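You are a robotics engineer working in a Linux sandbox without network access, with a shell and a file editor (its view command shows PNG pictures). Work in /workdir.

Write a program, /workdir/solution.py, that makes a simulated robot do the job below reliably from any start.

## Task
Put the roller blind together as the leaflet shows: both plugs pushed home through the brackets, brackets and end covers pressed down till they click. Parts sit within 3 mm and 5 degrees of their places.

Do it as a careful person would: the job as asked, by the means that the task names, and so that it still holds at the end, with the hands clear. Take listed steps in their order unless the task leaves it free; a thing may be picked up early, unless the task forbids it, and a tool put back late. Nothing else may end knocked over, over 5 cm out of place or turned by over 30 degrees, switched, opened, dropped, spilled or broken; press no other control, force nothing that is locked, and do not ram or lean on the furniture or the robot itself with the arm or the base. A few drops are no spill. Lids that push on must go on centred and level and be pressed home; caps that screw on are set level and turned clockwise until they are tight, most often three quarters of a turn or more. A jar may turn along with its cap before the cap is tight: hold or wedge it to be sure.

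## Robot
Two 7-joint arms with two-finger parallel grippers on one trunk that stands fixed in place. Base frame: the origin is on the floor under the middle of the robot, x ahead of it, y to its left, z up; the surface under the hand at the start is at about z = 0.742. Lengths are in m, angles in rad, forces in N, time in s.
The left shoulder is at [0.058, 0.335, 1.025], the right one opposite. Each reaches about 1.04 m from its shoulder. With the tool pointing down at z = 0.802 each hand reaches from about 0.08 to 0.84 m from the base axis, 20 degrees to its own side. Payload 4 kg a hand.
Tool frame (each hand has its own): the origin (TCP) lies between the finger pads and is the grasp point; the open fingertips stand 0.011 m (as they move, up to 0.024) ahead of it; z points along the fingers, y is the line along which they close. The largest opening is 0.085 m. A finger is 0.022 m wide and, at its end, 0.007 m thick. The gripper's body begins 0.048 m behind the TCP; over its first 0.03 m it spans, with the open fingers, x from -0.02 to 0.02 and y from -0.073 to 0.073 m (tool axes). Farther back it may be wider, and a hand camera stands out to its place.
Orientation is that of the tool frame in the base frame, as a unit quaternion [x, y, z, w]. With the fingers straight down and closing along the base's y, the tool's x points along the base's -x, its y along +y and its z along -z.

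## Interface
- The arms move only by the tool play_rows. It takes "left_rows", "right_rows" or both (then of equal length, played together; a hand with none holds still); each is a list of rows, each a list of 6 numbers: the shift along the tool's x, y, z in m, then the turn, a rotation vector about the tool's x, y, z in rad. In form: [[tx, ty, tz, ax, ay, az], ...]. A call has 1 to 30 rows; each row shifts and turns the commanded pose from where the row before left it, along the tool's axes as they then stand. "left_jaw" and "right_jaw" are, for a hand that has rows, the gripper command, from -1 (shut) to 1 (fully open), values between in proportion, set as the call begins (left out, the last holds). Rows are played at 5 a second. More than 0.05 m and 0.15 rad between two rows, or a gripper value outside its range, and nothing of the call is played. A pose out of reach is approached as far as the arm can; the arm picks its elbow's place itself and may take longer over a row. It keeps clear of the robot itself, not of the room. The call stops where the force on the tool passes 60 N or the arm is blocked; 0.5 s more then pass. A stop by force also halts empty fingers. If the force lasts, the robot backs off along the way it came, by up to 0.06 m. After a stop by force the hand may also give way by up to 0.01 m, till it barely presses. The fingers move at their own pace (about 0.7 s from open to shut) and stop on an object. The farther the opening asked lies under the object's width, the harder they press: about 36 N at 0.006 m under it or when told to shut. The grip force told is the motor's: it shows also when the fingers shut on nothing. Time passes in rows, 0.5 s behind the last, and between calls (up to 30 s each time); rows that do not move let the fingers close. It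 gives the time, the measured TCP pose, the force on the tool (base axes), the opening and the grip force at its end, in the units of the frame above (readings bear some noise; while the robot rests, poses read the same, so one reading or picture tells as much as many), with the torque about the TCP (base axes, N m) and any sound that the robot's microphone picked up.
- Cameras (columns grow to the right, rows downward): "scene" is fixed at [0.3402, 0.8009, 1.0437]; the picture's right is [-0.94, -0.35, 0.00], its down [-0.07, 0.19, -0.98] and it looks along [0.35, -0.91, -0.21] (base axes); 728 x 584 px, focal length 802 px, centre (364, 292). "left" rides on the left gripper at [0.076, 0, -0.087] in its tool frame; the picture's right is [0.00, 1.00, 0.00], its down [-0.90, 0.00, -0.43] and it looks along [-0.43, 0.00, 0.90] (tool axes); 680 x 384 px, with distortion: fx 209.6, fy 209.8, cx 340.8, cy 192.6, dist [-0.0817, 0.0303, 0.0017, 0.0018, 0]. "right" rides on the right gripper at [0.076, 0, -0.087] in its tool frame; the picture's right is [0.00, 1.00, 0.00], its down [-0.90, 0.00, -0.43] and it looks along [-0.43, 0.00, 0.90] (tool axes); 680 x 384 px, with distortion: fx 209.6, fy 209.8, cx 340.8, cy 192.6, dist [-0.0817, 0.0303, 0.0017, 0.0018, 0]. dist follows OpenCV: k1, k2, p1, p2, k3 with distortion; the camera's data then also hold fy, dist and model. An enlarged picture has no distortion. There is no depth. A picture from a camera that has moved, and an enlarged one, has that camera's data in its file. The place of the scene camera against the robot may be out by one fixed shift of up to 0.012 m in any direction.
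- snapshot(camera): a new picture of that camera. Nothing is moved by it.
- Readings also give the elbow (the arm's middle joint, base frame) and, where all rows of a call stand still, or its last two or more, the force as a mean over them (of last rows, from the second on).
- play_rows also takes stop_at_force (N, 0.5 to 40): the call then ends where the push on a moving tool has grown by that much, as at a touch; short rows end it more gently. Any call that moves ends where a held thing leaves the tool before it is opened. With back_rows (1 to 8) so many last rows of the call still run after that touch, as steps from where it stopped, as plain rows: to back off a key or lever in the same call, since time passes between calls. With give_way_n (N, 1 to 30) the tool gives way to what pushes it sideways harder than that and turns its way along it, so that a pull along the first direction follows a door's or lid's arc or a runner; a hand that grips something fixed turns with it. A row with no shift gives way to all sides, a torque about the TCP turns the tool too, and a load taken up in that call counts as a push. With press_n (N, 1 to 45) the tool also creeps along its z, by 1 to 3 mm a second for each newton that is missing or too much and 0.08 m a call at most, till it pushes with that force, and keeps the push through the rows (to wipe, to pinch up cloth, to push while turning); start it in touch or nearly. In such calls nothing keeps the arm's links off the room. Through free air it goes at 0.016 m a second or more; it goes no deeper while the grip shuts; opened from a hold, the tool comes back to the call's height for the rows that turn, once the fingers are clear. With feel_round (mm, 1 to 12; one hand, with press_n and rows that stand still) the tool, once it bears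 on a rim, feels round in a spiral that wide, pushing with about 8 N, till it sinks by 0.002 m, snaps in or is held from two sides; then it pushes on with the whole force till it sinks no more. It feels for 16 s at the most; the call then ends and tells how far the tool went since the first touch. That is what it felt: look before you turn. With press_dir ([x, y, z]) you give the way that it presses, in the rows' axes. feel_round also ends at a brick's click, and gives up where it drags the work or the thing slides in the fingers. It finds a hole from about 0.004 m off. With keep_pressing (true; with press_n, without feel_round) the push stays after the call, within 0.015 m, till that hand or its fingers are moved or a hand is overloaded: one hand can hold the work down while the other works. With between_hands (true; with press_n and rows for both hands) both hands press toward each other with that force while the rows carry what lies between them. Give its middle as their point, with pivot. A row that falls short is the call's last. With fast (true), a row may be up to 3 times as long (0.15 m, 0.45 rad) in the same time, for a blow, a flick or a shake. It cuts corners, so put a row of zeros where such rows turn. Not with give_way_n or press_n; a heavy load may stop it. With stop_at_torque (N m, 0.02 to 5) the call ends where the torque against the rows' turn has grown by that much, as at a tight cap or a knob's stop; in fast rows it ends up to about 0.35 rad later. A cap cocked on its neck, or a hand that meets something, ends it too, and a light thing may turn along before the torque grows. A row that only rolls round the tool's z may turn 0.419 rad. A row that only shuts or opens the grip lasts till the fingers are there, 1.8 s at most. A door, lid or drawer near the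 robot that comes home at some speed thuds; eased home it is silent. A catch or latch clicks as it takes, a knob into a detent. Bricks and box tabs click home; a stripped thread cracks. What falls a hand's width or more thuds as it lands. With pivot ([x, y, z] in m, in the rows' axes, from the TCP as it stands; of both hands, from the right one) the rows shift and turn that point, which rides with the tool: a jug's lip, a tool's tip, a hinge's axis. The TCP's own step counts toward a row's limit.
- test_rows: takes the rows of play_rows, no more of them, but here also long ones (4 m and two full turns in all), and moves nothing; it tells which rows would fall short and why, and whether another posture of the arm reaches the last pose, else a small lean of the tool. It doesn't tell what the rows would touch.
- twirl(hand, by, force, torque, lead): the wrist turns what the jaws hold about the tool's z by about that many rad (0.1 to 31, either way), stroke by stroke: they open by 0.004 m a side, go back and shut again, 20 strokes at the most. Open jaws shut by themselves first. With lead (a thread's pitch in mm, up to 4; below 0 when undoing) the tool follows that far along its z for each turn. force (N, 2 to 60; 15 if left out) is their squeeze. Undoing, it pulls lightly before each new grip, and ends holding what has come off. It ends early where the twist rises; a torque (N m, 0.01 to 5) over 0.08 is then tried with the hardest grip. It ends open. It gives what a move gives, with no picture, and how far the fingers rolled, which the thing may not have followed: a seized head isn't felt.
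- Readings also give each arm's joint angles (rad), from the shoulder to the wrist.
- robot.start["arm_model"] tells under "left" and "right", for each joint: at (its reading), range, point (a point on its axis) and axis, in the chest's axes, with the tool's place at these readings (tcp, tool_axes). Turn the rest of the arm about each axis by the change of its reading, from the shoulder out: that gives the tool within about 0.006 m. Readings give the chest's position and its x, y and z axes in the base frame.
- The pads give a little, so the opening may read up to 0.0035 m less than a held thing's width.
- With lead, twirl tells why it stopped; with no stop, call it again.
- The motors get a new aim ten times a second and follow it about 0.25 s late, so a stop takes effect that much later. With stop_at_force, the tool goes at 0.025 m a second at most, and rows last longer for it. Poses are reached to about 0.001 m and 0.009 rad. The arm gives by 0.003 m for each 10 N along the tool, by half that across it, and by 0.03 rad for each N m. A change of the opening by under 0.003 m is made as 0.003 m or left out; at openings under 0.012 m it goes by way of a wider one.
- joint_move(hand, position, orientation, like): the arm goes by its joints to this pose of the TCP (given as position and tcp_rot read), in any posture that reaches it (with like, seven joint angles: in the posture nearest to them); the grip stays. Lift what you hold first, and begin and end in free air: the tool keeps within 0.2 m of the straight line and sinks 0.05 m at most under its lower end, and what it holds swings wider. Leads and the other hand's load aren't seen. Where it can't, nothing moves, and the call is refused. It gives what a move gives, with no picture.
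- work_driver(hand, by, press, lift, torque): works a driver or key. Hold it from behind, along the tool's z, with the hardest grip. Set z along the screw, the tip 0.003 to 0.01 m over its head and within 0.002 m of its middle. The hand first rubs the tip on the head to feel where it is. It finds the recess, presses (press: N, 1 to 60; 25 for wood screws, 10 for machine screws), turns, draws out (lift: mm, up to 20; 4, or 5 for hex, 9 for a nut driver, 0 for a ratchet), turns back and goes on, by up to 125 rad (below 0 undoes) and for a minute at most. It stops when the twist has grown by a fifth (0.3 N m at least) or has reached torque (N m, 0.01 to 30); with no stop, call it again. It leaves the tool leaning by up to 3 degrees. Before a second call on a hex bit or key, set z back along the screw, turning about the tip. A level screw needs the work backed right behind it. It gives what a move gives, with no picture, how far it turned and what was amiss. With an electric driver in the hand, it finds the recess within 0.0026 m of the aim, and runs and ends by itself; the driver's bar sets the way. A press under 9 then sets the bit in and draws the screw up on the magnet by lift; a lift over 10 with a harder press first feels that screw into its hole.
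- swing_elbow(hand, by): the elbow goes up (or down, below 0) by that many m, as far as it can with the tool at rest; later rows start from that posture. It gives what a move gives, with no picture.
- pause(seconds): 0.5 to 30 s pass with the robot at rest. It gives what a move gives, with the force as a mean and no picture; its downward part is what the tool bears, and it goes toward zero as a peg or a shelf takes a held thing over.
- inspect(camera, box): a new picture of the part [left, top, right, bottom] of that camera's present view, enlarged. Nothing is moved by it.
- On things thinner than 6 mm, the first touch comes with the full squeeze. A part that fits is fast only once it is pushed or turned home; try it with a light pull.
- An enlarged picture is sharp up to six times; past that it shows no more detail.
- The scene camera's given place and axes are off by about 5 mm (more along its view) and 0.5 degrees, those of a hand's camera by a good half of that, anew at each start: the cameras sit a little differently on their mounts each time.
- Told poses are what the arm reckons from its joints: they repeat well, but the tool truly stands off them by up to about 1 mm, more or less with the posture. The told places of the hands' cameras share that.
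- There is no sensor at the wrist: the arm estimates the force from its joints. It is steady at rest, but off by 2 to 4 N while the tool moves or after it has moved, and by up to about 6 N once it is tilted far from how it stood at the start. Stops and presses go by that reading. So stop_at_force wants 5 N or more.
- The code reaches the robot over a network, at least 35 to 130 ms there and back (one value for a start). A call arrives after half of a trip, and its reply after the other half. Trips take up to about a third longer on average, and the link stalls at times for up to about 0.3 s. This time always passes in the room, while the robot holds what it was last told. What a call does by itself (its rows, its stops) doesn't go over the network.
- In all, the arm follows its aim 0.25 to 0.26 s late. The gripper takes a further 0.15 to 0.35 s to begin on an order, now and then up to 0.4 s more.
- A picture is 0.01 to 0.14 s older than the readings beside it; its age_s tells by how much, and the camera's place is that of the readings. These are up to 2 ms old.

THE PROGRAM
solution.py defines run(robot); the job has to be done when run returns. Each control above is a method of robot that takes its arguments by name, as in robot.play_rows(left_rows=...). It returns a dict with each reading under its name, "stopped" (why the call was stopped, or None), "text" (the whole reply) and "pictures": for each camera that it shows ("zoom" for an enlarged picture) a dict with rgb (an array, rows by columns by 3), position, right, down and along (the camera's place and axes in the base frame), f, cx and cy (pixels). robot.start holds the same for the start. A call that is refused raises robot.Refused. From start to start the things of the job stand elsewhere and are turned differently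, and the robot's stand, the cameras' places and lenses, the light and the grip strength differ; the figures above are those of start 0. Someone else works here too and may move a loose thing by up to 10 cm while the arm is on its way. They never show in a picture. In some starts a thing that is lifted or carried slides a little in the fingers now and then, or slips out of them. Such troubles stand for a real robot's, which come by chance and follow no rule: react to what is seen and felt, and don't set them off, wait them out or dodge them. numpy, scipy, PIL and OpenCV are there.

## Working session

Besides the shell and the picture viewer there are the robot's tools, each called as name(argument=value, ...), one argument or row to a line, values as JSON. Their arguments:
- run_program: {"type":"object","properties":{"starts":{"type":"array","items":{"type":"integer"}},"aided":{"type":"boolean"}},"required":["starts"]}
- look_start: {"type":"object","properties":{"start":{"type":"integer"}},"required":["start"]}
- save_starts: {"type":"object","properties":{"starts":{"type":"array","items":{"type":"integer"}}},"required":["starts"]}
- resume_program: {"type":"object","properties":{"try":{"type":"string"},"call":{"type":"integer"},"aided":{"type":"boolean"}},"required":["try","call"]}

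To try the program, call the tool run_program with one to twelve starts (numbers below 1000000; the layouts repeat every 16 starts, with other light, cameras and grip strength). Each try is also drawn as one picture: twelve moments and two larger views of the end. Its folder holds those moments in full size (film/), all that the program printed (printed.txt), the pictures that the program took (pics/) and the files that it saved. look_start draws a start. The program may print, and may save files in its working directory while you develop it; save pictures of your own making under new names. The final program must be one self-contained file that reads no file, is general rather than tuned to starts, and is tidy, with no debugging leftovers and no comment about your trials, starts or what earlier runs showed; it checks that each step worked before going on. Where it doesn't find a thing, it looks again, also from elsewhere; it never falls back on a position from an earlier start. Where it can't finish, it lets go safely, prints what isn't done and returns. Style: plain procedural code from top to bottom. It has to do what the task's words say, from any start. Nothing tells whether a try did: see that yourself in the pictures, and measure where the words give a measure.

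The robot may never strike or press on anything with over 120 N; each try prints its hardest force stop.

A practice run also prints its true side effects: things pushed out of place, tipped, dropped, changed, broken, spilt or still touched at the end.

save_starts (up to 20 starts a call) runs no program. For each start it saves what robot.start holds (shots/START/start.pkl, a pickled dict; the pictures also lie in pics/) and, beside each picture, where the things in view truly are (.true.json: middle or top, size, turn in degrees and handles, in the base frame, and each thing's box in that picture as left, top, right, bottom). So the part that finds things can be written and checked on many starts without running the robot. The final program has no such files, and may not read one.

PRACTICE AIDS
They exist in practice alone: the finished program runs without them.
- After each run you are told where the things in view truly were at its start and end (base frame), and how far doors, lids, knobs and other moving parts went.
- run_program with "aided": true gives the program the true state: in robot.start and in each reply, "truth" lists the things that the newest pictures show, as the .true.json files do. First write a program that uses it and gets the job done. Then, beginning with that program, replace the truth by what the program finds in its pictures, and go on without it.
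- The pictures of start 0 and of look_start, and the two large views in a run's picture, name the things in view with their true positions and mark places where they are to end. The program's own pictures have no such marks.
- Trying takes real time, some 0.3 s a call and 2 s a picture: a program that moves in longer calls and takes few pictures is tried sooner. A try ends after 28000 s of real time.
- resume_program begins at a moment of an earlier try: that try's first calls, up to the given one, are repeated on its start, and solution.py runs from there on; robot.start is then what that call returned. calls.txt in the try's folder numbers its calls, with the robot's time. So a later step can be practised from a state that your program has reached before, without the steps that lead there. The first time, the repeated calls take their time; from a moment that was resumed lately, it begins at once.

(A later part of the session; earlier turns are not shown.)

run_program(
  starts=[16,19,20,24],
  aided=true,
)

```text
start 16: the program ran to its end; ended at 1567 s after 561 calls; force stops 0; side effects: blind cover0 on the floor; picture: runs/025_start16/film.png
truly, at the start (base frame, m): blind rail middle [0.646, 0.036, 0.751], turned -90.0 degrees; blind roller middle [0.504, 0.071, 0.77], turned -98.0 degrees; spring plug middle [0.691, 0.341, 0.759], turned -157.0 degrees; idle plug middle [0.654, -0.238, 0.759], turned -104.0 degrees; blind bracket middle [0.746, 0.218, 0.773], turned -84.0 degrees; blind bracket middle [0.751, 0.168, 0.773], turned -84.0 degrees; end cover middle [0.737, 0.049, 0.755], turned 159.0 degrees; end cover middle [0.731, -0.165, 0.755], turned 45.0 degrees; plug rest middle [0.529, -0.2, 0.75], turned -93.0 degrees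; plug rest middle [0.561, 0.321, 0.75], turned 87.0 degrees; backup power module middle [0.505, -0.351, 0.761], turned -93.0 degrees; roller rest middle [0.504, 0.071, 0.748], turned -98.0 degrees; data module middle [0.595, -0.356, 0.761], turned -93.0 degrees; switch module middle [0.684, -0.362, 0.761], turned -93.0 degrees; network module middle [0.5, -0.431, 0.761], turned -93.0 degrees; power module middle [0.59, -0.436, 0.761], turned -93.0 degrees
truly, at the end (base frame, m): blind rail middle [0.649, 0.032, 0.751], turned -91.0 degrees; blind roller middle [0.649, 0.032, 0.778], turned -91.0 degrees; idle plug middle [0.647, -0.137, 0.778], turned -91.0 degrees; blind bracket middle [0.647, -0.142, 0.773], turned -91.0 degrees; end cover middle [0.305, -0.082, 0.015], turned 81.0 degrees; end cover middle [0.651, 0.213, 0.78], turned 89.0 degrees; water filter middle [0.208, 0.654, 0.796], turned -3.0 degrees; socket strip cover middle [0.475, -0.685, 0.76], turned -93.0 degrees; cup grid middle [0.096, 0.631, 0.75], turned -3.0 degrees; network module middle [0.5, -0.431, 0.761], turned -93.0 degrees; tank lid middle [0.202, 0.805, 0.75], turned -3.0 degrees; water tank middle [0.097, 0.811, 0.805], turned -3.0 degrees; backup power module middle [0.505, -0.351, 0.761], turned -93.0 degrees; drip tray middle [-0.004, 0.637, 0.753], turned -3.0 degrees; power module middle [0.59, -0.436, 0.761], turned -93.0 degrees; socket strip base middle [0.604, -0.692, 0.762], turned -93.0 degrees
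Trying again: the cover did not stay where it was laid
Trying again: no cover is to be seen
Trying again: no cover is to be seen
Trying again: no cover is to be seen
Trying again: no cover is to be seen
Trying again: no cover is to be seen
Trying again: no cover is to be seen
Trying again: no cover is to be seen
Trying again: no cover is to be seen
Trying again: no cover is to be seen
Trying again: no cover is to be seen
Trying again: no cover is to be seen
Trying again: no cover is to be seen
Not fitted: cover

start 19: the program ran to its end; ended at 827 s after 345 calls; force stops 0; side effects: none; picture: runs/025_start19/film.png
truly, at the start (base frame, m): blind rail middle [0.604, 0.25, 0.757], turned 91.0 degrees; blind roller middle [0.522, 0.115, 0.776], turned -92.0 degrees; spring plug middle [0.424, 0.424, 0.765], turned -36.0 degrees; idle plug middle [0.528, -0.197, 0.765], turned -40.0 degrees; blind bracket middle [0.721, 0.286, 0.779], turned -73.0 degrees; blind bracket middle [0.735, 0.238, 0.779], turned -73.0 degrees; end cover middle [0.704, -0.088, 0.761], turned -55.0 degrees; end cover middle [0.597, -0.024, 0.761], turned -174.0 degrees; plug rest middle [0.516, 0.436, 0.756], turned 67.0 degrees; plug rest middle [0.504, -0.121, 0.756], turned -91.0 degrees; roller rest middle [0.522, 0.115, 0.754], turned -92.0 degrees; backup power module middle [0.485, -0.273, 0.767], turned -91.0 degrees; data module middle [0.575, -0.275, 0.767], turned -91.0 degrees; network module middle [0.483, -0.353, 0.767], turned -91.0 degrees; switch module middle [0.665, -0.277, 0.767], turned -91.0 degrees; power module middle [0.573, -0.355, 0.767], turned -91.0 degrees
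truly, at the end (base frame, m): blind rail middle [0.604, 0.25, 0.757], turned 91.0 degrees; blind roller middle [0.522, 0.115, 0.776], turned -92.0 degrees; spring plug middle [0.424, 0.424, 0.765], turned -36.0 degrees; idle plug middle [0.528, -0.197, 0.765], turned -40.0 degrees; blind bracket middle [0.735, 0.238, 0.779], turned -73.0 degrees; end cover middle [0.704, -0.088, 0.761], turned -55.0 degrees; end cover middle [0.597, -0.024, 0.761], turned -174.0 degrees; socket strip cover middle [0.468, -0.608, 0.766], turned -91.0 degrees; water filter middle [0.149, 0.719, 0.802], turned -1.0 degrees; plug rest middle [0.516, 0.436, 0.756], turned 67.0 degrees; network module middle [0.483, -0.353, 0.767], turned -91.0 degrees; cup grid middle [0.039, 0.692, 0.756], turned -1.0 degrees; socket strip base middle [0.598, -0.611, 0.768], turned -91.0 degrees; tank lid middle [0.138, 0.87, 0.756], turned -1.0 degrees; power module middle [0.573, -0.355, 0.767], turned -91.0 degrees; backup power module middle [0.485, -0.273, 0.767], turned -91.0 degrees
Trying again: the right arm doesn't reach
Trying again: the right arm doesn't reach
Trying again: the right arm doesn't reach
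Trying again: the right arm doesn't reach
Trying again: the right arm doesn't reach
Trying again: the right arm doesn't reach
Trying again: the right arm doesn't reach
Trying again: the right arm doesn't reach
Trying again: the right arm doesn't reach
Trying again: the right arm doesn't reach
Trying again: the right arm doesn't reach
Trying again: the right arm doesn't reach
Not fitted: bracket, bracket, roller, spring plug, idle plug, cover, cover

start 20: the program ran to its end; ended at 892 s after 328 calls; force stops 0; side effects: none; picture: runs/025_start20/film.png
truly, at the start (base frame, m): blind rail middle [0.528, 0.1, 0.743], turned -90.0 degrees; blind roller middle [0.326, 0.065, 0.756], turned -85.0 degrees; spring plug middle [0.538, 0.362, 0.75], turned 152.0 degrees; idle plug middle [0.403, -0.097, 0.751], turned -8.0 degrees; blind bracket middle [0.64, 0.172, 0.765], turned -89.0 degrees; blind bracket middle [0.641, 0.122, 0.765], turned -89.0 degrees; end cover middle [0.639, 0.027, 0.746], turned 154.0 degrees; end cover middle [0.621, -0.194, 0.746], turned 54.0 degrees; plug rest middle [0.399, 0.356, 0.741], turned 93.0 degrees; roller rest middle [0.392, 0.101, 0.739], turned -87.0 degrees; plug rest middle [0.425, -0.165, 0.741], turned -87.0 degrees; bracket rest middle [0.641, 0.147, 0.74], turned -89.0 degrees; backup power module middle [0.418, -0.318, 0.752], turned -87.0 degrees; data module middle [0.507, -0.314, 0.752], turned -87.0 degrees
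truly, at the end (base frame, m): blind rail middle [0.528, 0.101, 0.743], turned -90.0 degrees; blind roller middle [0.528, 0.101, 0.768], turned -90.0 degrees; spring plug middle [0.564, 0.344, 0.767], turned 54.0 degrees; idle plug middle [0.403, -0.095, 0.751], turned -7.0 degrees; blind bracket middle [0.528, 0.275, 0.765], turned -90.0 degrees; blind bracket middle [0.529, -0.074, 0.765], turned -90.0 degrees; end cover middle [0.639, 0.027, 0.746], turned 154.0 degrees; end cover middle [0.621, -0.194, 0.746], turned 54.0 degrees; socket strip cover middle [0.424, -0.653, 0.751], turned -87.0 degrees; network module middle [0.422, -0.398, 0.752], turned -87.0 degrees; plug rest middle [0.399, 0.356, 0.741], turned 93.0 degrees; socket strip base middle [0.554, -0.647, 0.754], turned -87.0 degrees; power module middle [0.511, -0.394, 0.752], turned -87.0 degrees; backup power module middle [0.418, -0.318, 0.752], turned -87.0 degrees; water filter middle [0.011, 0.648, 0.788], turned 3.0 degrees; data module middle [0.507, -0.314, 0.752], turned -87.0 degrees
Trying again: the spring plug slipped out of the fingers
Trying again: no spring plug is to be seen
Trying again: no spring plug is to be seen
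Trying again: no spring plug is to be seen
Trying again: no spring plug is to be seen
Trying again: no spring plug is to be seen
Trying again: no spring plug is to be seen
Trying again: no spring plug is to be seen
Trying again: no spring plug is to be seen
Trying again: no spring plug is to be seen
Trying again: no spring plug is to be seen
Trying again: no spring plug is to be seen
Not fitted: spring plug, idle plug, cover, cover

start 24: the program ran to its end; ended at 2393 s after 971 calls; force stops 0; side effects: none; picture: runs/025_start24/film.png
truly, at the start (base frame, m): blind rail middle [0.447, 0.206, 0.752], turned -93.0 degrees; blind roller middle [0.33, 0.171, 0.771], turned -80.0 degrees; spring plug middle [0.434, 0.511, 0.76], turned -25.0 degrees; idle plug middle [0.554, -0.051, 0.76], turned 8.0 degrees; blind bracket middle [0.559, 0.309, 0.774], turned -108.0 degrees; blind bracket middle [0.544, 0.261, 0.774], turned -108.0 degrees; end cover middle [0.56, 0.171, 0.756], turned -109.0 degrees; end cover middle [0.452, -0.126, 0.756], turned 53.0 degrees; plug rest middle [0.358, -0.069, 0.751], turned -88.0 degrees; roller rest middle [0.33, 0.171, 0.749], turned -80.0 degrees; plug rest middle [0.337, 0.452, 0.751], turned 92.0 degrees; backup power module middle [0.349, -0.222, 0.762], turned -88.0 degrees; data module middle [0.439, -0.219, 0.762], turned -88.0 degrees; switch module middle [0.529, -0.215, 0.762], turned -88.0 degrees; bracket rest middle [0.552, 0.285, 0.749], turned -108.0 degrees; network module middle [0.352, -0.302, 0.762], turned -88.0 degrees
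truly, at the end (base frame, m): blind rail middle [0.449, 0.205, 0.752], turned -92.0 degrees; blind roller middle [0.448, 0.204, 0.779], turned -92.0 degrees; spring plug middle [0.454, 0.36, 0.78], turned -92.0 degrees; idle plug middle [0.443, 0.035, 0.779], turned -92.0 degrees; blind bracket middle [0.442, 0.03, 0.774], turned -92.0 degrees; blind bracket middle [0.455, 0.379, 0.775], turned -92.0 degrees; end cover middle [0.455, 0.385, 0.781], turned -93.0 degrees; end cover middle [0.457, -0.126, 0.756], turned 54.0 degrees; socket strip cover middle [0.352, -0.557, 0.761], turned -88.0 degrees; plug rest middle [0.337, 0.452, 0.751], turned 92.0 degrees; socket strip base middle [0.482, -0.552, 0.763], turned -88.0 degrees; network module middle [0.352, -0.302, 0.762], turned -88.0 degrees; screw rest middle [0.363, -0.832, 0.751], turned -88.0 degrees; phone charger middle [0.453, -0.828, 0.78], turned -88.0 degrees; power module middle [0.442, -0.298, 0.762], turned -88.0 degrees; plug rest middle [0.513, -0.826, 0.755], turned -88.0 degrees
Trying again: the rail is not where it was
Trying again: no bracket is to be seen
Trying again: the right arm finds no way
Trying again: no bracket is to be seen
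Trying again: the right arm finds no way
Trying again: the left arm finds no way
Trying again: the right arm finds no way
Trying again: the right arm finds no way
Trying again: the right arm finds no way
Trying again: the right arm finds no way
Trying again: the right arm finds no way
Trying again: the right arm finds no way
Trying again: the right arm finds no way
Trying again: the right arm finds no way
Trying again: the right arm finds no way
Trying again: the right arm finds no way
Trying again: the right arm finds no way
Trying again: the right arm finds no way
Not fitted: cover
```

```bash
cd /workdir; ls runs | tail -4
```

```text
025_start16
025_start19
025_start20
025_start24
```

```bash
cd /workdir && ls && wc -l src/*.py dev/*.py && ls runs | tail -20
```

```text
dev
pics
runs
shots
solution.py
src
start0
    91 src/a_head.py
   143 src/b_shapes.py
   155 src/c_fit.py
    82 src/d_kinds.py
   294 src/d_move.py
   229 src/e_find.py
   166 src/f_handle.py
   371 src/g_steps.py
     8 dev/build.py
    80 dev/dbg.py
    38 dev/e1.py
    68 dev/e2.py
    16 dev/e3.py
    28 dev/lay.py
    81 dev/lib0.py
    78 dev/lib1.py
    19 dev/mont.py
    22 dev/off.py
    16 dev/sv.py
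    39 dev/t1.py
     5 dev/t2.py
     8 dev/t3.py
     9 dev/t4.py
    12 dev/t5.py
    38 dev/t6.py
    41 dev/t7.py
    15 dev/t8.py
    16 dev/t9.py
    18 dev/tr.py
    47 dev/vis.py
     8 dev/x0.py
    19 dev/x1.py
    14 dev/x2.py
    23 dev/x3.py
    21 dev/xb.py
  2318 total
009_start21
009_start36
013_start1
014_start1
015_start1
015_start2
015_start5
016_start2
017_start2
018_start2
019_start2
020_start2
021_start2
022_start2
023_start2
024_start2
025_start16
025_start19
025_start20
025_start24
```

```bash
cd /workdir && cat src/a_head.py src/b_shapes.py
```

```text
"""Puts the roller blind together: brackets, roller, spring plug, idle plug, end covers.

Parts are found by fitting their edges to enlarged pictures of the hand cameras. Poses are
4 x 4 matrices in the base frame, lengths are in m, angles in rad and forces in N.
"""
import functools
import itertools
from types import SimpleNamespace as Record

import cv2
import numpy as np
from scipy import linalg, ndimage
from scipy.spatial.transform import Rotation

MM = 0.001
DEG = np.pi / 180
X, Y, Z = np.eye(3)
HANDS = ("left", "right")
OTHER = {"left": "right", "right": "left"}
SIDE = {"left": 1, "right": -1}


class Failed(Exception):
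    """A step could not be done."""


# ---------------------------------------------------------------- geometry

def rot(vector):
    return Rotation.from_rotvec(vector).as_matrix()


def rotvec(matrix):
    return Rotation.from_matrix(matrix).as_rotvec()


def frame(place=(0, 0, 0), axes=np.eye(3)):
    pose = np.eye(4)
    pose[:3, :3], pose[:3, 3] = axes, place
    return pose


def inv(pose):
    return frame(-pose[:3, :3].T @ pose[:3, 3], pose[:3, :3].T)


def apply(pose, points):
    return np.asarray(points) @ pose[:3, :3].T + pose[:3, 3]


def shifted(pose, by):
    return frame(pose[:3, 3] + by, pose[:3, :3])


def unit(vectors):
    return vectors / (np.linalg.norm(vectors, axis=-1, keepdims=True) + 1e-12)


def wrap(angle):
    return (angle + np.pi) % (2 * np.pi) - np.pi


def heading(vector):
    return np.arctan2(vector[1], vector[0])


def level(pose):
    return frame(pose[:3, 3], rot(heading(pose[:3, 0]) * Z))


def centre(item):
    return apply(item.pose, (item.form.points.min(axis=0) + item.form.points.max(axis=0)) / 2)


def apart(a, b):
    """The distance and the angle between two poses."""
    return np.linalg.norm(a[:3, 3] - b[:3, 3]), np.linalg.norm(rotvec(a[:3, :3].T @ b[:3, :3]))


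# ---------------------------------------------------------------- the robot

SHOULDER = np.array([0.058, 0.335, 1.025])
UPPER_ARM, FOREARM, WRIST_TO_TOOL = 0.4208, 0.3143, 0.3095
JOINT_LIMITS = np.array([3.054, 2.199, 3.054, 2.531, 3.054, 2.042, 3.054])
WIDEST = 0.085
CAMERA = frame((0.076, 0, -0.087), rot(-25.5 * DEG * Y) @ rot(90 * DEG * Z))
PIXEL_MIDDLE = 0.5
STILL = [0.0] * 6

state = Record()


# ---------------------------------------------------------------- shapes of the parts

def loft(rings, caps=(True, True)):
    """Edges of the skin over polygons that follow each other along x.

    An edge is (start, end, normal of one face, normal of the other). Polygons that run
    counter-clockwise in y and z make a body, clockwise ones a hole.
    """
    rings = np.array(rings, float)
    ahead = np.roll(rings, -1, axis=1)
    faces = unit(np.cross(ahead[:-1] - rings[:-1], rings[1:] - rings[:-1]))
    edges = []
    for j in range(rings.shape[1]):
        sides = [-X, *faces[:, j], X]
        for i in range(len(rings)):
            if (i > 0 or caps[0]) and (i < len(rings) - 1 or caps[1]):
                edges.append((rings[i, j], ahead[i, j], sides[i], sides[i + 1]))
            if i > 0:
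                edges.append((rings[i - 1, j], rings[i, j], faces[i - 1, j - 1], faces[i - 1, j]))
    return edges


def prism(outline, start, end, caps=(True, True)):
    return loft([[(x, *corner) for corner in outline] for x in (start, end)], caps)


def circle(radius, height=0.0):
    angles = np.arange(40) * np.pi / 20
    return np.c_[radius * np.cos(angles), height + radius * np.sin(angles)]


def lathe(profile, caps=(True, True)):
    return loft([[(x, *corner) for corner in circle(radius)] for x, radius in profile], caps)


def block(low, high):
    return prism([(low[1], low[2]), (high[1], low[2]), (high[1], high[2]), (low[1], high[2])], low[0], high[0])


def brick(low, high):
    """A convex solid: the normals and the offsets of its faces."""
    return np.r_[np.eye(3), -np.eye(3)], np.r_[high, np.negative(low)]


def drum(start, end, radius):
    normals = np.c_[np.zeros(20), circle(1.0)[::2]]
    return np.r_[normals, [X, -X]], np.r_[np.full(20, 0.987 * radius), end, -start]


def shape(edges, solids, spacing=2.0):
    """Points along the edges, and the solids that may hide them. Takes mm, gives m."""
    rows = []
    for start, end, first, second in edges:
        length = np.linalg.norm(end - start)
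        count = max(1, round(length / spacing + 0.01))
        rows += [np.r_[start + (end - start) * (k + 0.5) / count, (end - start) / length, first, second, length / count]
                 for k in range(count)]
    return packed(np.array(rows) * ([MM] * 3 + [1] * 9 + [MM]), [(normals, offsets * MM) for normals, offsets in solids])


def packed(rows, solids):
    return Record(rows=rows, points=rows[:, :3], tangents=rows[:, 3:6], first=rows[:, 6:9], second=rows[:, 9:12],
                  lengths=rows[:, 12], sharp=np.sum(rows[:, 6:9] * rows[:, 9:12], axis=1) < 0.8, solids=solids)


def joined(pieces):
    """One shape out of shapes at poses."""
    rows = [np.c_[apply(pose, form.points), form.rows[:, 3:12] @ np.kron(np.eye(3), pose[:3, :3].T), form.lengths] for form, pose in pieces]
    return packed(np.vstack(rows), [(normals @ pose[:3, :3].T, offsets + normals @ pose[:3, :3].T @ pose[:3, 3])
                                    for form, pose in pieces for normals, offsets in form.solids])


def rail_shape(length=200.0, width=28.0, height=12.0, slot=174.6, slot_x=3.5, slot_y=18.5):
    """Origin in the middle of the top face, x along the rail."""
    edges = block((-length, -width, -height), (length, width, 0))
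    for x in (-slot, slot):
        corners = np.array([(x - slot_x, -slot_y, 0), (x + slot_x, -slot_y, 0), (x + slot_x, slot_y, 0), (x - slot_x, slot_y, 0)])
        edges += [(corners[k - 1], corners[k], Z, Z) for k in range(4)]
    return shape(edges, [brick((-length, -width, -height), (length, width, 0))])


def bracket_shape(thick=3.0, width=21.7, height=44.7, wide=20.0, narrow=10.9, hole=13.5, axis=23.0, tab=18.0, depth=8.0):
    """Origin in the middle between its shoulders, x through the hole, y toward the widely rounded corner."""
    halves = [[(tab, -depth), (tab, 0), (width, 0)] + [(width - r + r * np.cos(a), height - r + r * np.sin(a))
                                                       for a in np.linspace(0, np.pi / 2, 7)] for r in (wide, narrow)]
    edges = prism(halves[0] + [(-y, z) for y, z in halves[1][::-1]], -thick, thick) + prism(circle(hole, axis)[::-1], -thick, thick)
    solids = [brick((-thick, -tab, -depth), (thick, tab, axis - hole)), brick((-thick, hole, 0), (thick, width, height - wide)),
              brick((-thick, -width, 0), (thick, -hole, height - narrow)), brick((-thick, -hole, axis + hole), (thick, 5, height - 1))]
    return shape(edges, solids, 1.5)


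def plug_shape(length, shaft=12.9, head=19.55, thick=12.0, lead=3.0, tip=9.8):
    """Origin in the middle of the head's inner face, x toward the tip."""
    edges = lathe([(-thick, head - 0.8), (0.8 - thick, head), (0, head)])
    edges += lathe([(0, shaft), (length - lead, shaft), (length, tip)], (False, True))
    return shape(edges, [drum(0.8 - thick, 0, head), drum(0, length - lead, shaft)], 1.5)


def roller_shape(length=170.8, cloth=160.0, radius=22.0, tube=14.8):
    """Origin in the middle, x along the tube."""
    edges = lathe([(-cloth, radius), (cloth, radius)])
    edges += lathe([(-length, tube), (-cloth, tube)]) + lathe([(cloth, tube), (length, tube)])
    return shape(edges, [drum(-cloth, cloth, radius), drum(-length, length, tube)], 2.5)


def cover_shape(thick=11.9, width=25.55, height=25.5, gap=16.0, roof=15.45, wall=2.5, lip=2.5):
    """Origin in the middle, x along the rail, z toward the closed end."""
    half = [(gap, roof), (gap, -height), (width, -height), (width, height)]
    face = half + [(-y, z) for y, z in half[::-1]]
    edges = [edge for edge in prism(face, -thick, thick) if edge[0][0] == edge[1][0] or abs(edge[0][1]) > gap + 1]
    solids = [brick((-thick, -width, height - wall), (thick, width, height))]
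    for side in (-1, 1):
        span = sorted((side * (width - wall), side * width))
        solids.append(brick((-thick, span[0], -height), (thick, span[1], height)))
        x = sorted((side * (thick - lip), side * thick))
        solids += [brick((x[0], -width, roof), (x[1], width, height)), brick((x[0], gap, -height), (x[1], width, height)),
                   brick((x[0], -width, -height), (x[1], -gap, height))]
    return shape(edges, solids, 1.5)


def fingertip(opening):
    """How far the fingertips stand ahead of the TCP."""
    return 0.011 + 0.0533 * (np.sqrt(1 - ((opening / 2 - 0.0052) / 0.057) ** 2) - 0.756)


@functools.cache
def hand_boxes(opening):
    """Boxes (lowest and highest corner, in the tool's axes) that hold the fingers, the gripper, the camera and the wrist."""
    tip, half = fingertip(opening) / MM, opening / 2 / MM
    knuckle = max(half + 30, 62)
    finger = [((-11, half, tip - 38), (11, half + 7.5, tip)), ((-7.5, half + 7, tip - 46), (7.5, half + 13, tip - 12)),
              ((-19.5, half - 1, tip - 60), (19.5, half + 13, tip - 45)), ((-14, half + 10, tip - 62), (14, half + 31, tip - 47)),
              ((-20, max(half - 15, 1), -50), (20, knuckle, tip - 60)), ((-20, 0, -80), (20, knuckle, -48))]
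    mirrored = [((low[0], -high[1], low[2]), (high[0], -low[1], high[2])) for low, high in finger]
    bulk = [((-40, -45, -160), (40, 45, -80)), ((-48, -48, -330), (48, 48, -160)), ((-64, -22, -130), (-30, 22, -80)),
            ((40, -48, -185), (80, 48, -145)), ((45, -22, -125), (102, 22, -74))]
    return np.array(finger + mirrored + bulk) * MM


RAIL, BRACKET, ROLLER, COVER = rail_shape(), bracket_shape(), roller_shape(), cover_shape()
SPRING_PLUG, IDLE_PLUG = plug_shape(55.0), plug_shape(28.0)
SUNK_BRACKET = packed(BRACKET.rows[BRACKET.points[:, 2] > 0.1 * MM], BRACKET.solids)
```

```bash
cd /workdir && cat src/c_fit.py src/d_kinds.py
```

```text
# ---------------------------------------------------------------- fitting shapes to pictures

def make_view(hand, picture, hiders):
    """An enlarged picture as brightness and two colour contrasts, with its camera."""
    level = np.float32(state.lens[hand]["rgb"].mean())
    logs = np.log(cv2.GaussianBlur(picture["rgb"].astype(np.float32), (0, 0), 0.8 if level > 30 else 1.2) * 95 / level + 12)
    red, green, blue = np.moveaxis(logs, 2, 0)
    image = np.dstack([logs.mean(axis=2), 3 * (blue - (red + green) / 2), 2 * (red - green)])
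    axes = Rotation.from_matrix(np.array([picture["right"], picture["down"], picture["along"]]).T).as_matrix()
    return Record(hand=hand, image=image, told=frame(picture["position"], axes), f=picture["f"],
                  centre=np.array([picture["cx"], picture["cy"]]) - PIXEL_MIDDLE, shift=np.eye(4), hiders=hiders)


def camera_of(view):
    return view.told @ state.mount[view.hand] @ view.shift


def pixels(view, points):
    """Where points given in the camera's axes lie in the picture."""
    return points[..., :2] / np.maximum(points[..., 2:], 1e-3) * view.f + view.centre


def sample(image, where):
    flat = where.reshape(-1, 2).astype(np.float32)
    grid = np.pad(flat, ((0, -len(flat) % 512), (0, 0))).reshape(-1, 512, 2)
    values = cv2.remap(image, grid, None, cv2.INTER_LINEAR, borderMode=cv2.BORDER_REPLICATE)
    return values.reshape(-1, *image.shape[2:])[:len(flat)].reshape(*where.shape[:-1], *image.shape[2:])


def in_picture(view, where, margin):
    return np.all((where > margin) & (where < np.array(view.image.shape[1::-1]) - 1 - margin), axis=-1)


def hidden(points, eye, solids, margin):
    """Which points lie behind one of the solids, these grown by margin."""
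    covered = np.zeros(len(points), bool)
    for normals, offsets in solids:
        room = offsets + margin - points @ normals.T
        rate = (eye - points) @ normals.T
        crossing = room / np.where(np.abs(rate) < 1e-12, 1e-12, rate)
        enter = np.where(rate < 0, crossing, 0).max(axis=1)
        leave = np.where(rate >= 0, crossing, 1).min(axis=1)
        covered |= np.maximum(enter, 0) < np.minimum(leave, 1)
    return covered


def outline(form, pose, view, hiders=None):
    """The edge points of a shape that face the camera, with their outward normals in the picture.

    With hiders (solids, their pose, a margin), only those in the picture and not behind these.
    """
    camera = camera_of(view)
    to_camera = inv(camera) @ pose
    eye = inv(to_camera)[:3, 3]
    sight = unit(eye - form.points)
    first, second = np.sum(sight * form.first, axis=1), np.sum(sight * form.second, axis=1)
    rim = first * second < 0
    seen = apply(to_camera, form.points)
    keep = (rim | form.sharp & (np.minimum(first, second) > 0) | (first == second) & (first > 0.1)) & (seen[:, 2] > 0.03)
    index = np.flatnonzero(keep & (in_picture(view, pixels(view, seen), 4) | (hiders is None)))
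    index = index[~hidden(form.points[index], eye, form.solids, -0.15 * MM)]
    for solids, place, margin in hiders or []:
        index = index[~hidden(apply(inv(place) @ pose, form.points[index]), apply(inv(place), camera[:3, 3]), solids, margin)]
    across = np.cross(sight[index], form.tangents[index])
    lengths = form.lengths[index] * np.linalg.norm(across, axis=1)
    across *= np.where(np.sum(across * (form.first + form.second)[index], axis=1) < 0, -1, 1)[:, None]
    normals = unit((across @ to_camera[:3, :3].T)[:, :2])
    return Record(index=index, seen=seen[index], where=pixels(view, seen[index]), normals=normals,
                  lengths=lengths, rim=rim[index])


def find_edges(item, view, tolerance, others):
    """Looks across each edge of a body for the edge in the picture, about tolerance far."""
    edge = outline(item.form, item.pose, view, view.hiders + [(other.form.solids, other.pose, 0.3 * MM) for other in others])
    if len(edge.index) < 5:
        return None
    scale = view.f / np.median(edge.seen[:, 2])
    spread = max(tolerance * scale, 1.0)
    steps = np.arange(-int(2 * spread + 3), int(2 * spread + 3) + 1)
    along = edge.normals[:, ::-1] * [1, -1] * max(0.35 * MM * scale, 0.7)
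    where = edge.where[:, None] + steps[None, :, None] * edge.normals[:, None]
    profile = sum(sample(view.image, where + k * along[:, None]) for k in (-1, 0, 1)) / 3
    slope = np.linalg.norm(np.gradient(ndimage.gaussian_filter1d(profile, 0.6 + 0.06 * spread, axis=1), axis=1), axis=2)
    slope *= in_picture(view, where, 1)
    left, middle, right = slope[:, :-2], slope[:, 1:-1], slope[:, 2:]
    merit = (middle >= left) * (middle > right) * middle ** 2 / (middle + 0.08) ** 1.5 * np.exp(-0.5 * (steps[1:-1] / spread) ** 2)
    rows, best = np.arange(len(merit)), merit.argmax(axis=1)
    left, middle, right = left[rows, best], middle[rows, best], right[rows, best]
    offset = steps[1:-1][best] + np.clip(0.5 * (right - left) / np.maximum(2 * middle - left - right, 1e-6), -1, 1)
    target = edge.where + offset[:, None] * edge.normals
    edge.planes = unit(np.c_[edge.normals, -np.sum(edge.normals * (target - view.centre), axis=1) / view.f])
    edge.strength = (merit.max(axis=1) > 0) * middle ** 2 / (middle ** 2 + 0.025 ** 2)
    edge.noise = np.hypot(0.15 * MM, 0.5 / scale)
    edge.miss = np.abs(offset) / scale
    return edge


def body(form, pose, spread, axes=np.eye(3)):
    """A shape that may lie spread far from a pose, along and about the given axes."""
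    return Record(form=form, pose=pose, spread=np.array(spread), axes=axes)


def fit(bodies, views, start, calibrate=()):
    """Moves bodies till their edges lie on those in the views, looking about start far for them.

    The first view sets the frame, the others may shift a little against it. The cameras of the
    hands in calibrate get their mounts corrected too. Each body is given the length of its
    edges in view and the share of it that was found.
    """
    blocks = [(item.pose, np.kron(np.eye(2), item.axes), item.spread) for item in bodies]
    for view in views:
        view.shift = np.eye(4)
        slack = 1e-3 if view is views[0] else 1 if view.hand == views[0].hand else 3
        blocks.append((np.eye(4), np.eye(6), slack * np.repeat([0.5 * MM, 0.06 * DEG], 3)))
    blocks += [(np.eye(4), np.eye(6), np.repeat([3 * MM, 0.4 * DEG], 3)) for _ in calibrate]
    prior = linalg.block_diag(*[basis @ np.diag(spread ** -2) @ basis.T for _, basis, spread in blocks])
    tolerances = [start * 0.6 ** k for k in range(12) if start * 0.6 ** k > 0.35 * MM] + [0.35 * MM] * 2
    for tolerance in tolerances:
        found = [(i, j, edge) for i, item in enumerate(bodies) for j, view in enumerate(views)
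                 if (edge := find_edges(item, view, tolerance, [other for other in bodies if other is not item]))]
        for _ in range(3):
            poses = [item.pose for item in bodies] + [view.shift for view in views] + [state.mount[hand] for hand in calibrate]
            errors = [np.r_[now[:3, 3] - then[:3, 3], rotvec(now[:3, :3] @ then[:3, :3].T)] for now, (then, _, _) in zip(poses, blocks)]
            normal, pull = prior.copy(), prior @ np.concatenate(errors)
            for i, j, edge in found:
                camera, pose = camera_of(views[j]), bodies[i].pose
                arms = bodies[i].form.points[edge.index] @ pose[:3, :3].T
                seen = apply(inv(camera), arms + pose[:3, 3])
                miss = np.sum(seen * edge.planes, axis=1)
                planes = edge.planes @ camera[:3, :3].T
                rates = np.zeros((len(miss), len(blocks), 6))
                rates[:, i] = np.c_[planes, np.cross(arms, planes)]
                rates[:, len(bodies) + j] = -np.c_[edge.planes, np.cross(seen, edge.planes)]
                if views[j].hand in calibrate:
                    rates[:, calibrate.index(views[j].hand) - len(calibrate)] = rates[:, len(bodies) + j]
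                rates = rates.reshape(len(miss), -1)
                weights = edge.strength * edge.lengths / (8 * MM) / edge.noise ** 2
                weights /= (1 + (miss / max(0.8 * tolerance, 1.5 * edge.noise)) ** 2) ** 2
                normal += rates.T @ (rates * weights[:, None])
                pull += rates.T @ (weights * miss)
            steps = -np.linalg.solve(normal, pull).reshape(-1, 6)
            poses = [frame(pose[:3, 3] + step[:3], rot(step[3:]) @ pose[:3, :3]) for pose, step in zip(poses, steps)]
            for item in bodies:
                item.pose = poses.pop(0)
            for view in views:
                view.shift = poses.pop(0)
            state.mount.update(zip(calibrate, poses))
    for i, item in enumerate(bodies):
        edges = [edge for k, _, edge in found if k == i]
        matched = sum(np.sum(edge.lengths * edge.strength * np.exp(-0.5 * (edge.miss / (2 * edge.noise)) ** 2)) for edge in edges)
        item.length = sum(edge.lengths.sum() for edge in edges)
        item.share = matched / max(item.length, 0.03)
        item.doubt = np.sqrt(np.diag(np.linalg.inv(normal)))[6 * i:6 * i + 6]
    return bodies[0]

# ---------------------------------------------------------------- the parts: how they lie, are held and sit

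FULL, HALF = 2 * np.pi, np.pi
GREY_BLUENESS = -0.28
GREY, DARK = [(-0.9, 2), (0.4, 9), (-0.7, 0.15)], [(-9, -0.3), (0.5, 9), (-0.7, 0.15)]
BLUE, ORANGE = [(-1.2, 1), (0.9, 9), (-9, 0.05)], [(-2, 0.5), (-99, -0.3), (0.3, 9)]
LEFT_END, RIGHT_END = -1, 1
RAIL_HEIGHT, SLOT, BRACKET_SEAT, CRADLE, AXIS = 12 * MM, 174.6 * MM, 1.5 * MM, 22.3 * MM, 24.5 * MM


def rest(form, height, pitch=0.0, roll=0.0, turn=FULL, middle=(0, 0, 0), lay=False):
    """A way to rest on the table: the origin height mm up, the middle over the z axis.
    It looks the same after turn. With lay, the part may be put down that way."""
    axes = rot(pitch * DEG * Y) @ rot(roll * DEG * X)
    return Record(form=form, pose=frame((height * Z - axes @ middle * [1, 1, 0]) * MM, axes), turn=turn, lay=lay)


def grasps(tip, closing, angle, width, opening, seats=True):
    """Two grasps, with the camera on either side. The fingertips end at tip (mm) and point along -z,
    turned by an angle about the line of closing. With seats, the part can be fitted in that grasp."""
    pointing = rot(angle * DEG * closing) @ -Z
    place = np.multiply(tip, MM) - fingertip(width * MM) * pointing
    return [Record(pose=frame(place, np.c_[np.cross(way, pointing), way, pointing]), width=width * MM, opening=opening * MM, seats=seats)
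            for way in (closing, -closing)]


def bracket_grasps():
    found = []
    for angle in (0, 15, -15, 30, -30):
        found += grasps((0, 21 * np.sin(angle * DEG), 38 - 21 * np.cos(angle * DEG)), X, angle, 6, 30)
    for side in (-1, 1):
        found += grasps((side * 7.3, 0, 9), Y, side * 38, 43.4, 62) + grasps((-side * 1.2, 0, 13), Y, side * 90, 43.4, 62, False)
    return found


def plug_grasps():
    return grasps((-12.5, 0, -7), Y, 0, 39.1, 56) + grasps((14, 0, -2), Y, 45, 25.8, 56, False)


def cover_grasps():
    found = grasps((0, 0, -3), Y, 0, 51.1, 70)
    for angle in (38, 65, 90, 115, 135):
        tip = (11 * abs(np.cos(angle * DEG)) - 9, 0, -6 * np.cos(angle * DEG))
        found += grasps(tip, Y, angle, 51.1, 70, angle < 45)
    return found + grasps((0, 11, 11), X, -45, 23.8, 45, False)


ROLLS = [frame(axes=rot(angle * DEG * X)) for angle in range(0, 360, 10)]
SAME, TURNED = np.eye(4), frame(axes=rot(np.pi * Z))
KINDS = {
    "bracket": Record(form=BRACKET, radius=0.025, colour=DARK, twins=[SAME], grasps=bracket_grasps(),
                      rests=[rest(SUNK_BRACKET, 13.8)] + [rest(BRACKET, 3, pitch, middle=18 * Z, lay=True) for pitch in (90, -90)]),
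    "roller": Record(form=ROLLER, radius=0.17, colour=BLUE, twins=ROLLS + [TURNED @ roll for roll in ROLLS],
                     grasps=grasps((0, 0, -9), Y, 0, 44, 66)[:1], rests=[rest(ROLLER, 25, turn=HALF)]),
    "spring plug": Record(form=SPRING_PLUG, radius=0.035, colour=ORANGE, twins=ROLLS, grasps=plug_grasps(),
                          rests=[rest(SPRING_PLUG, 19.4, 7.3, middle=20 * X, lay=True), rest(SPRING_PLUG, 12, -90, turn=0.1)]),
    "idle plug": Record(form=IDLE_PLUG, radius=0.025, colour=GREY, twins=ROLLS, grasps=plug_grasps(),
                        rests=[rest(IDLE_PLUG, 18.9, 14.9, middle=8 * X, lay=True), rest(IDLE_PLUG, 12, -90, turn=0.1)]),
    "cover": Record(form=COVER, radius=0.03, colour=GREY, twins=[SAME, TURNED], grasps=cover_grasps(),
                    rests=[rest(COVER, 11.9, 90, lay=True), rest(COVER, 25.5, turn=HALF, lay=True),
                           rest(COVER, 25.5, 0, 90), rest(COVER, 25.5, 0, 180, HALF)]),
}
STEPS = [("bracket", LEFT_END), ("bracket", RIGHT_END), ("roller", 0), ("spring plug", LEFT_END), ("idle plug", RIGHT_END),
         ("cover", LEFT_END), ("cover", RIGHT_END)]


def seat_of(name, end):
    """Where a part belongs, in the rail's frame: x toward the robot's right, y away from the robot."""
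    if name == "bracket":
        return frame((end * SLOT, 0, BRACKET_SEAT))
    if name == "roller":
        left, right = (AXIS if plug in state.fitted else CRADLE for plug in STEPS[3:5])
        return frame((left + right) / 2 * Z, rot((left - right) / (2 * SLOT) * Y))
    if name == "cover":
        return frame((end * (SLOT + 6 * MM), 0, 25.5 * MM))
    return frame((end * (SLOT + 3 * MM), 0, AXIS)) @ (SAME if end == LEFT_END else TURNED)


def assembly():
    """The rail with the parts that have been fitted to it."""
    return joined([(RAIL, SAME)] + [(KINDS[name].form, seat_of(name, end)) for name, end in state.fitted])
```

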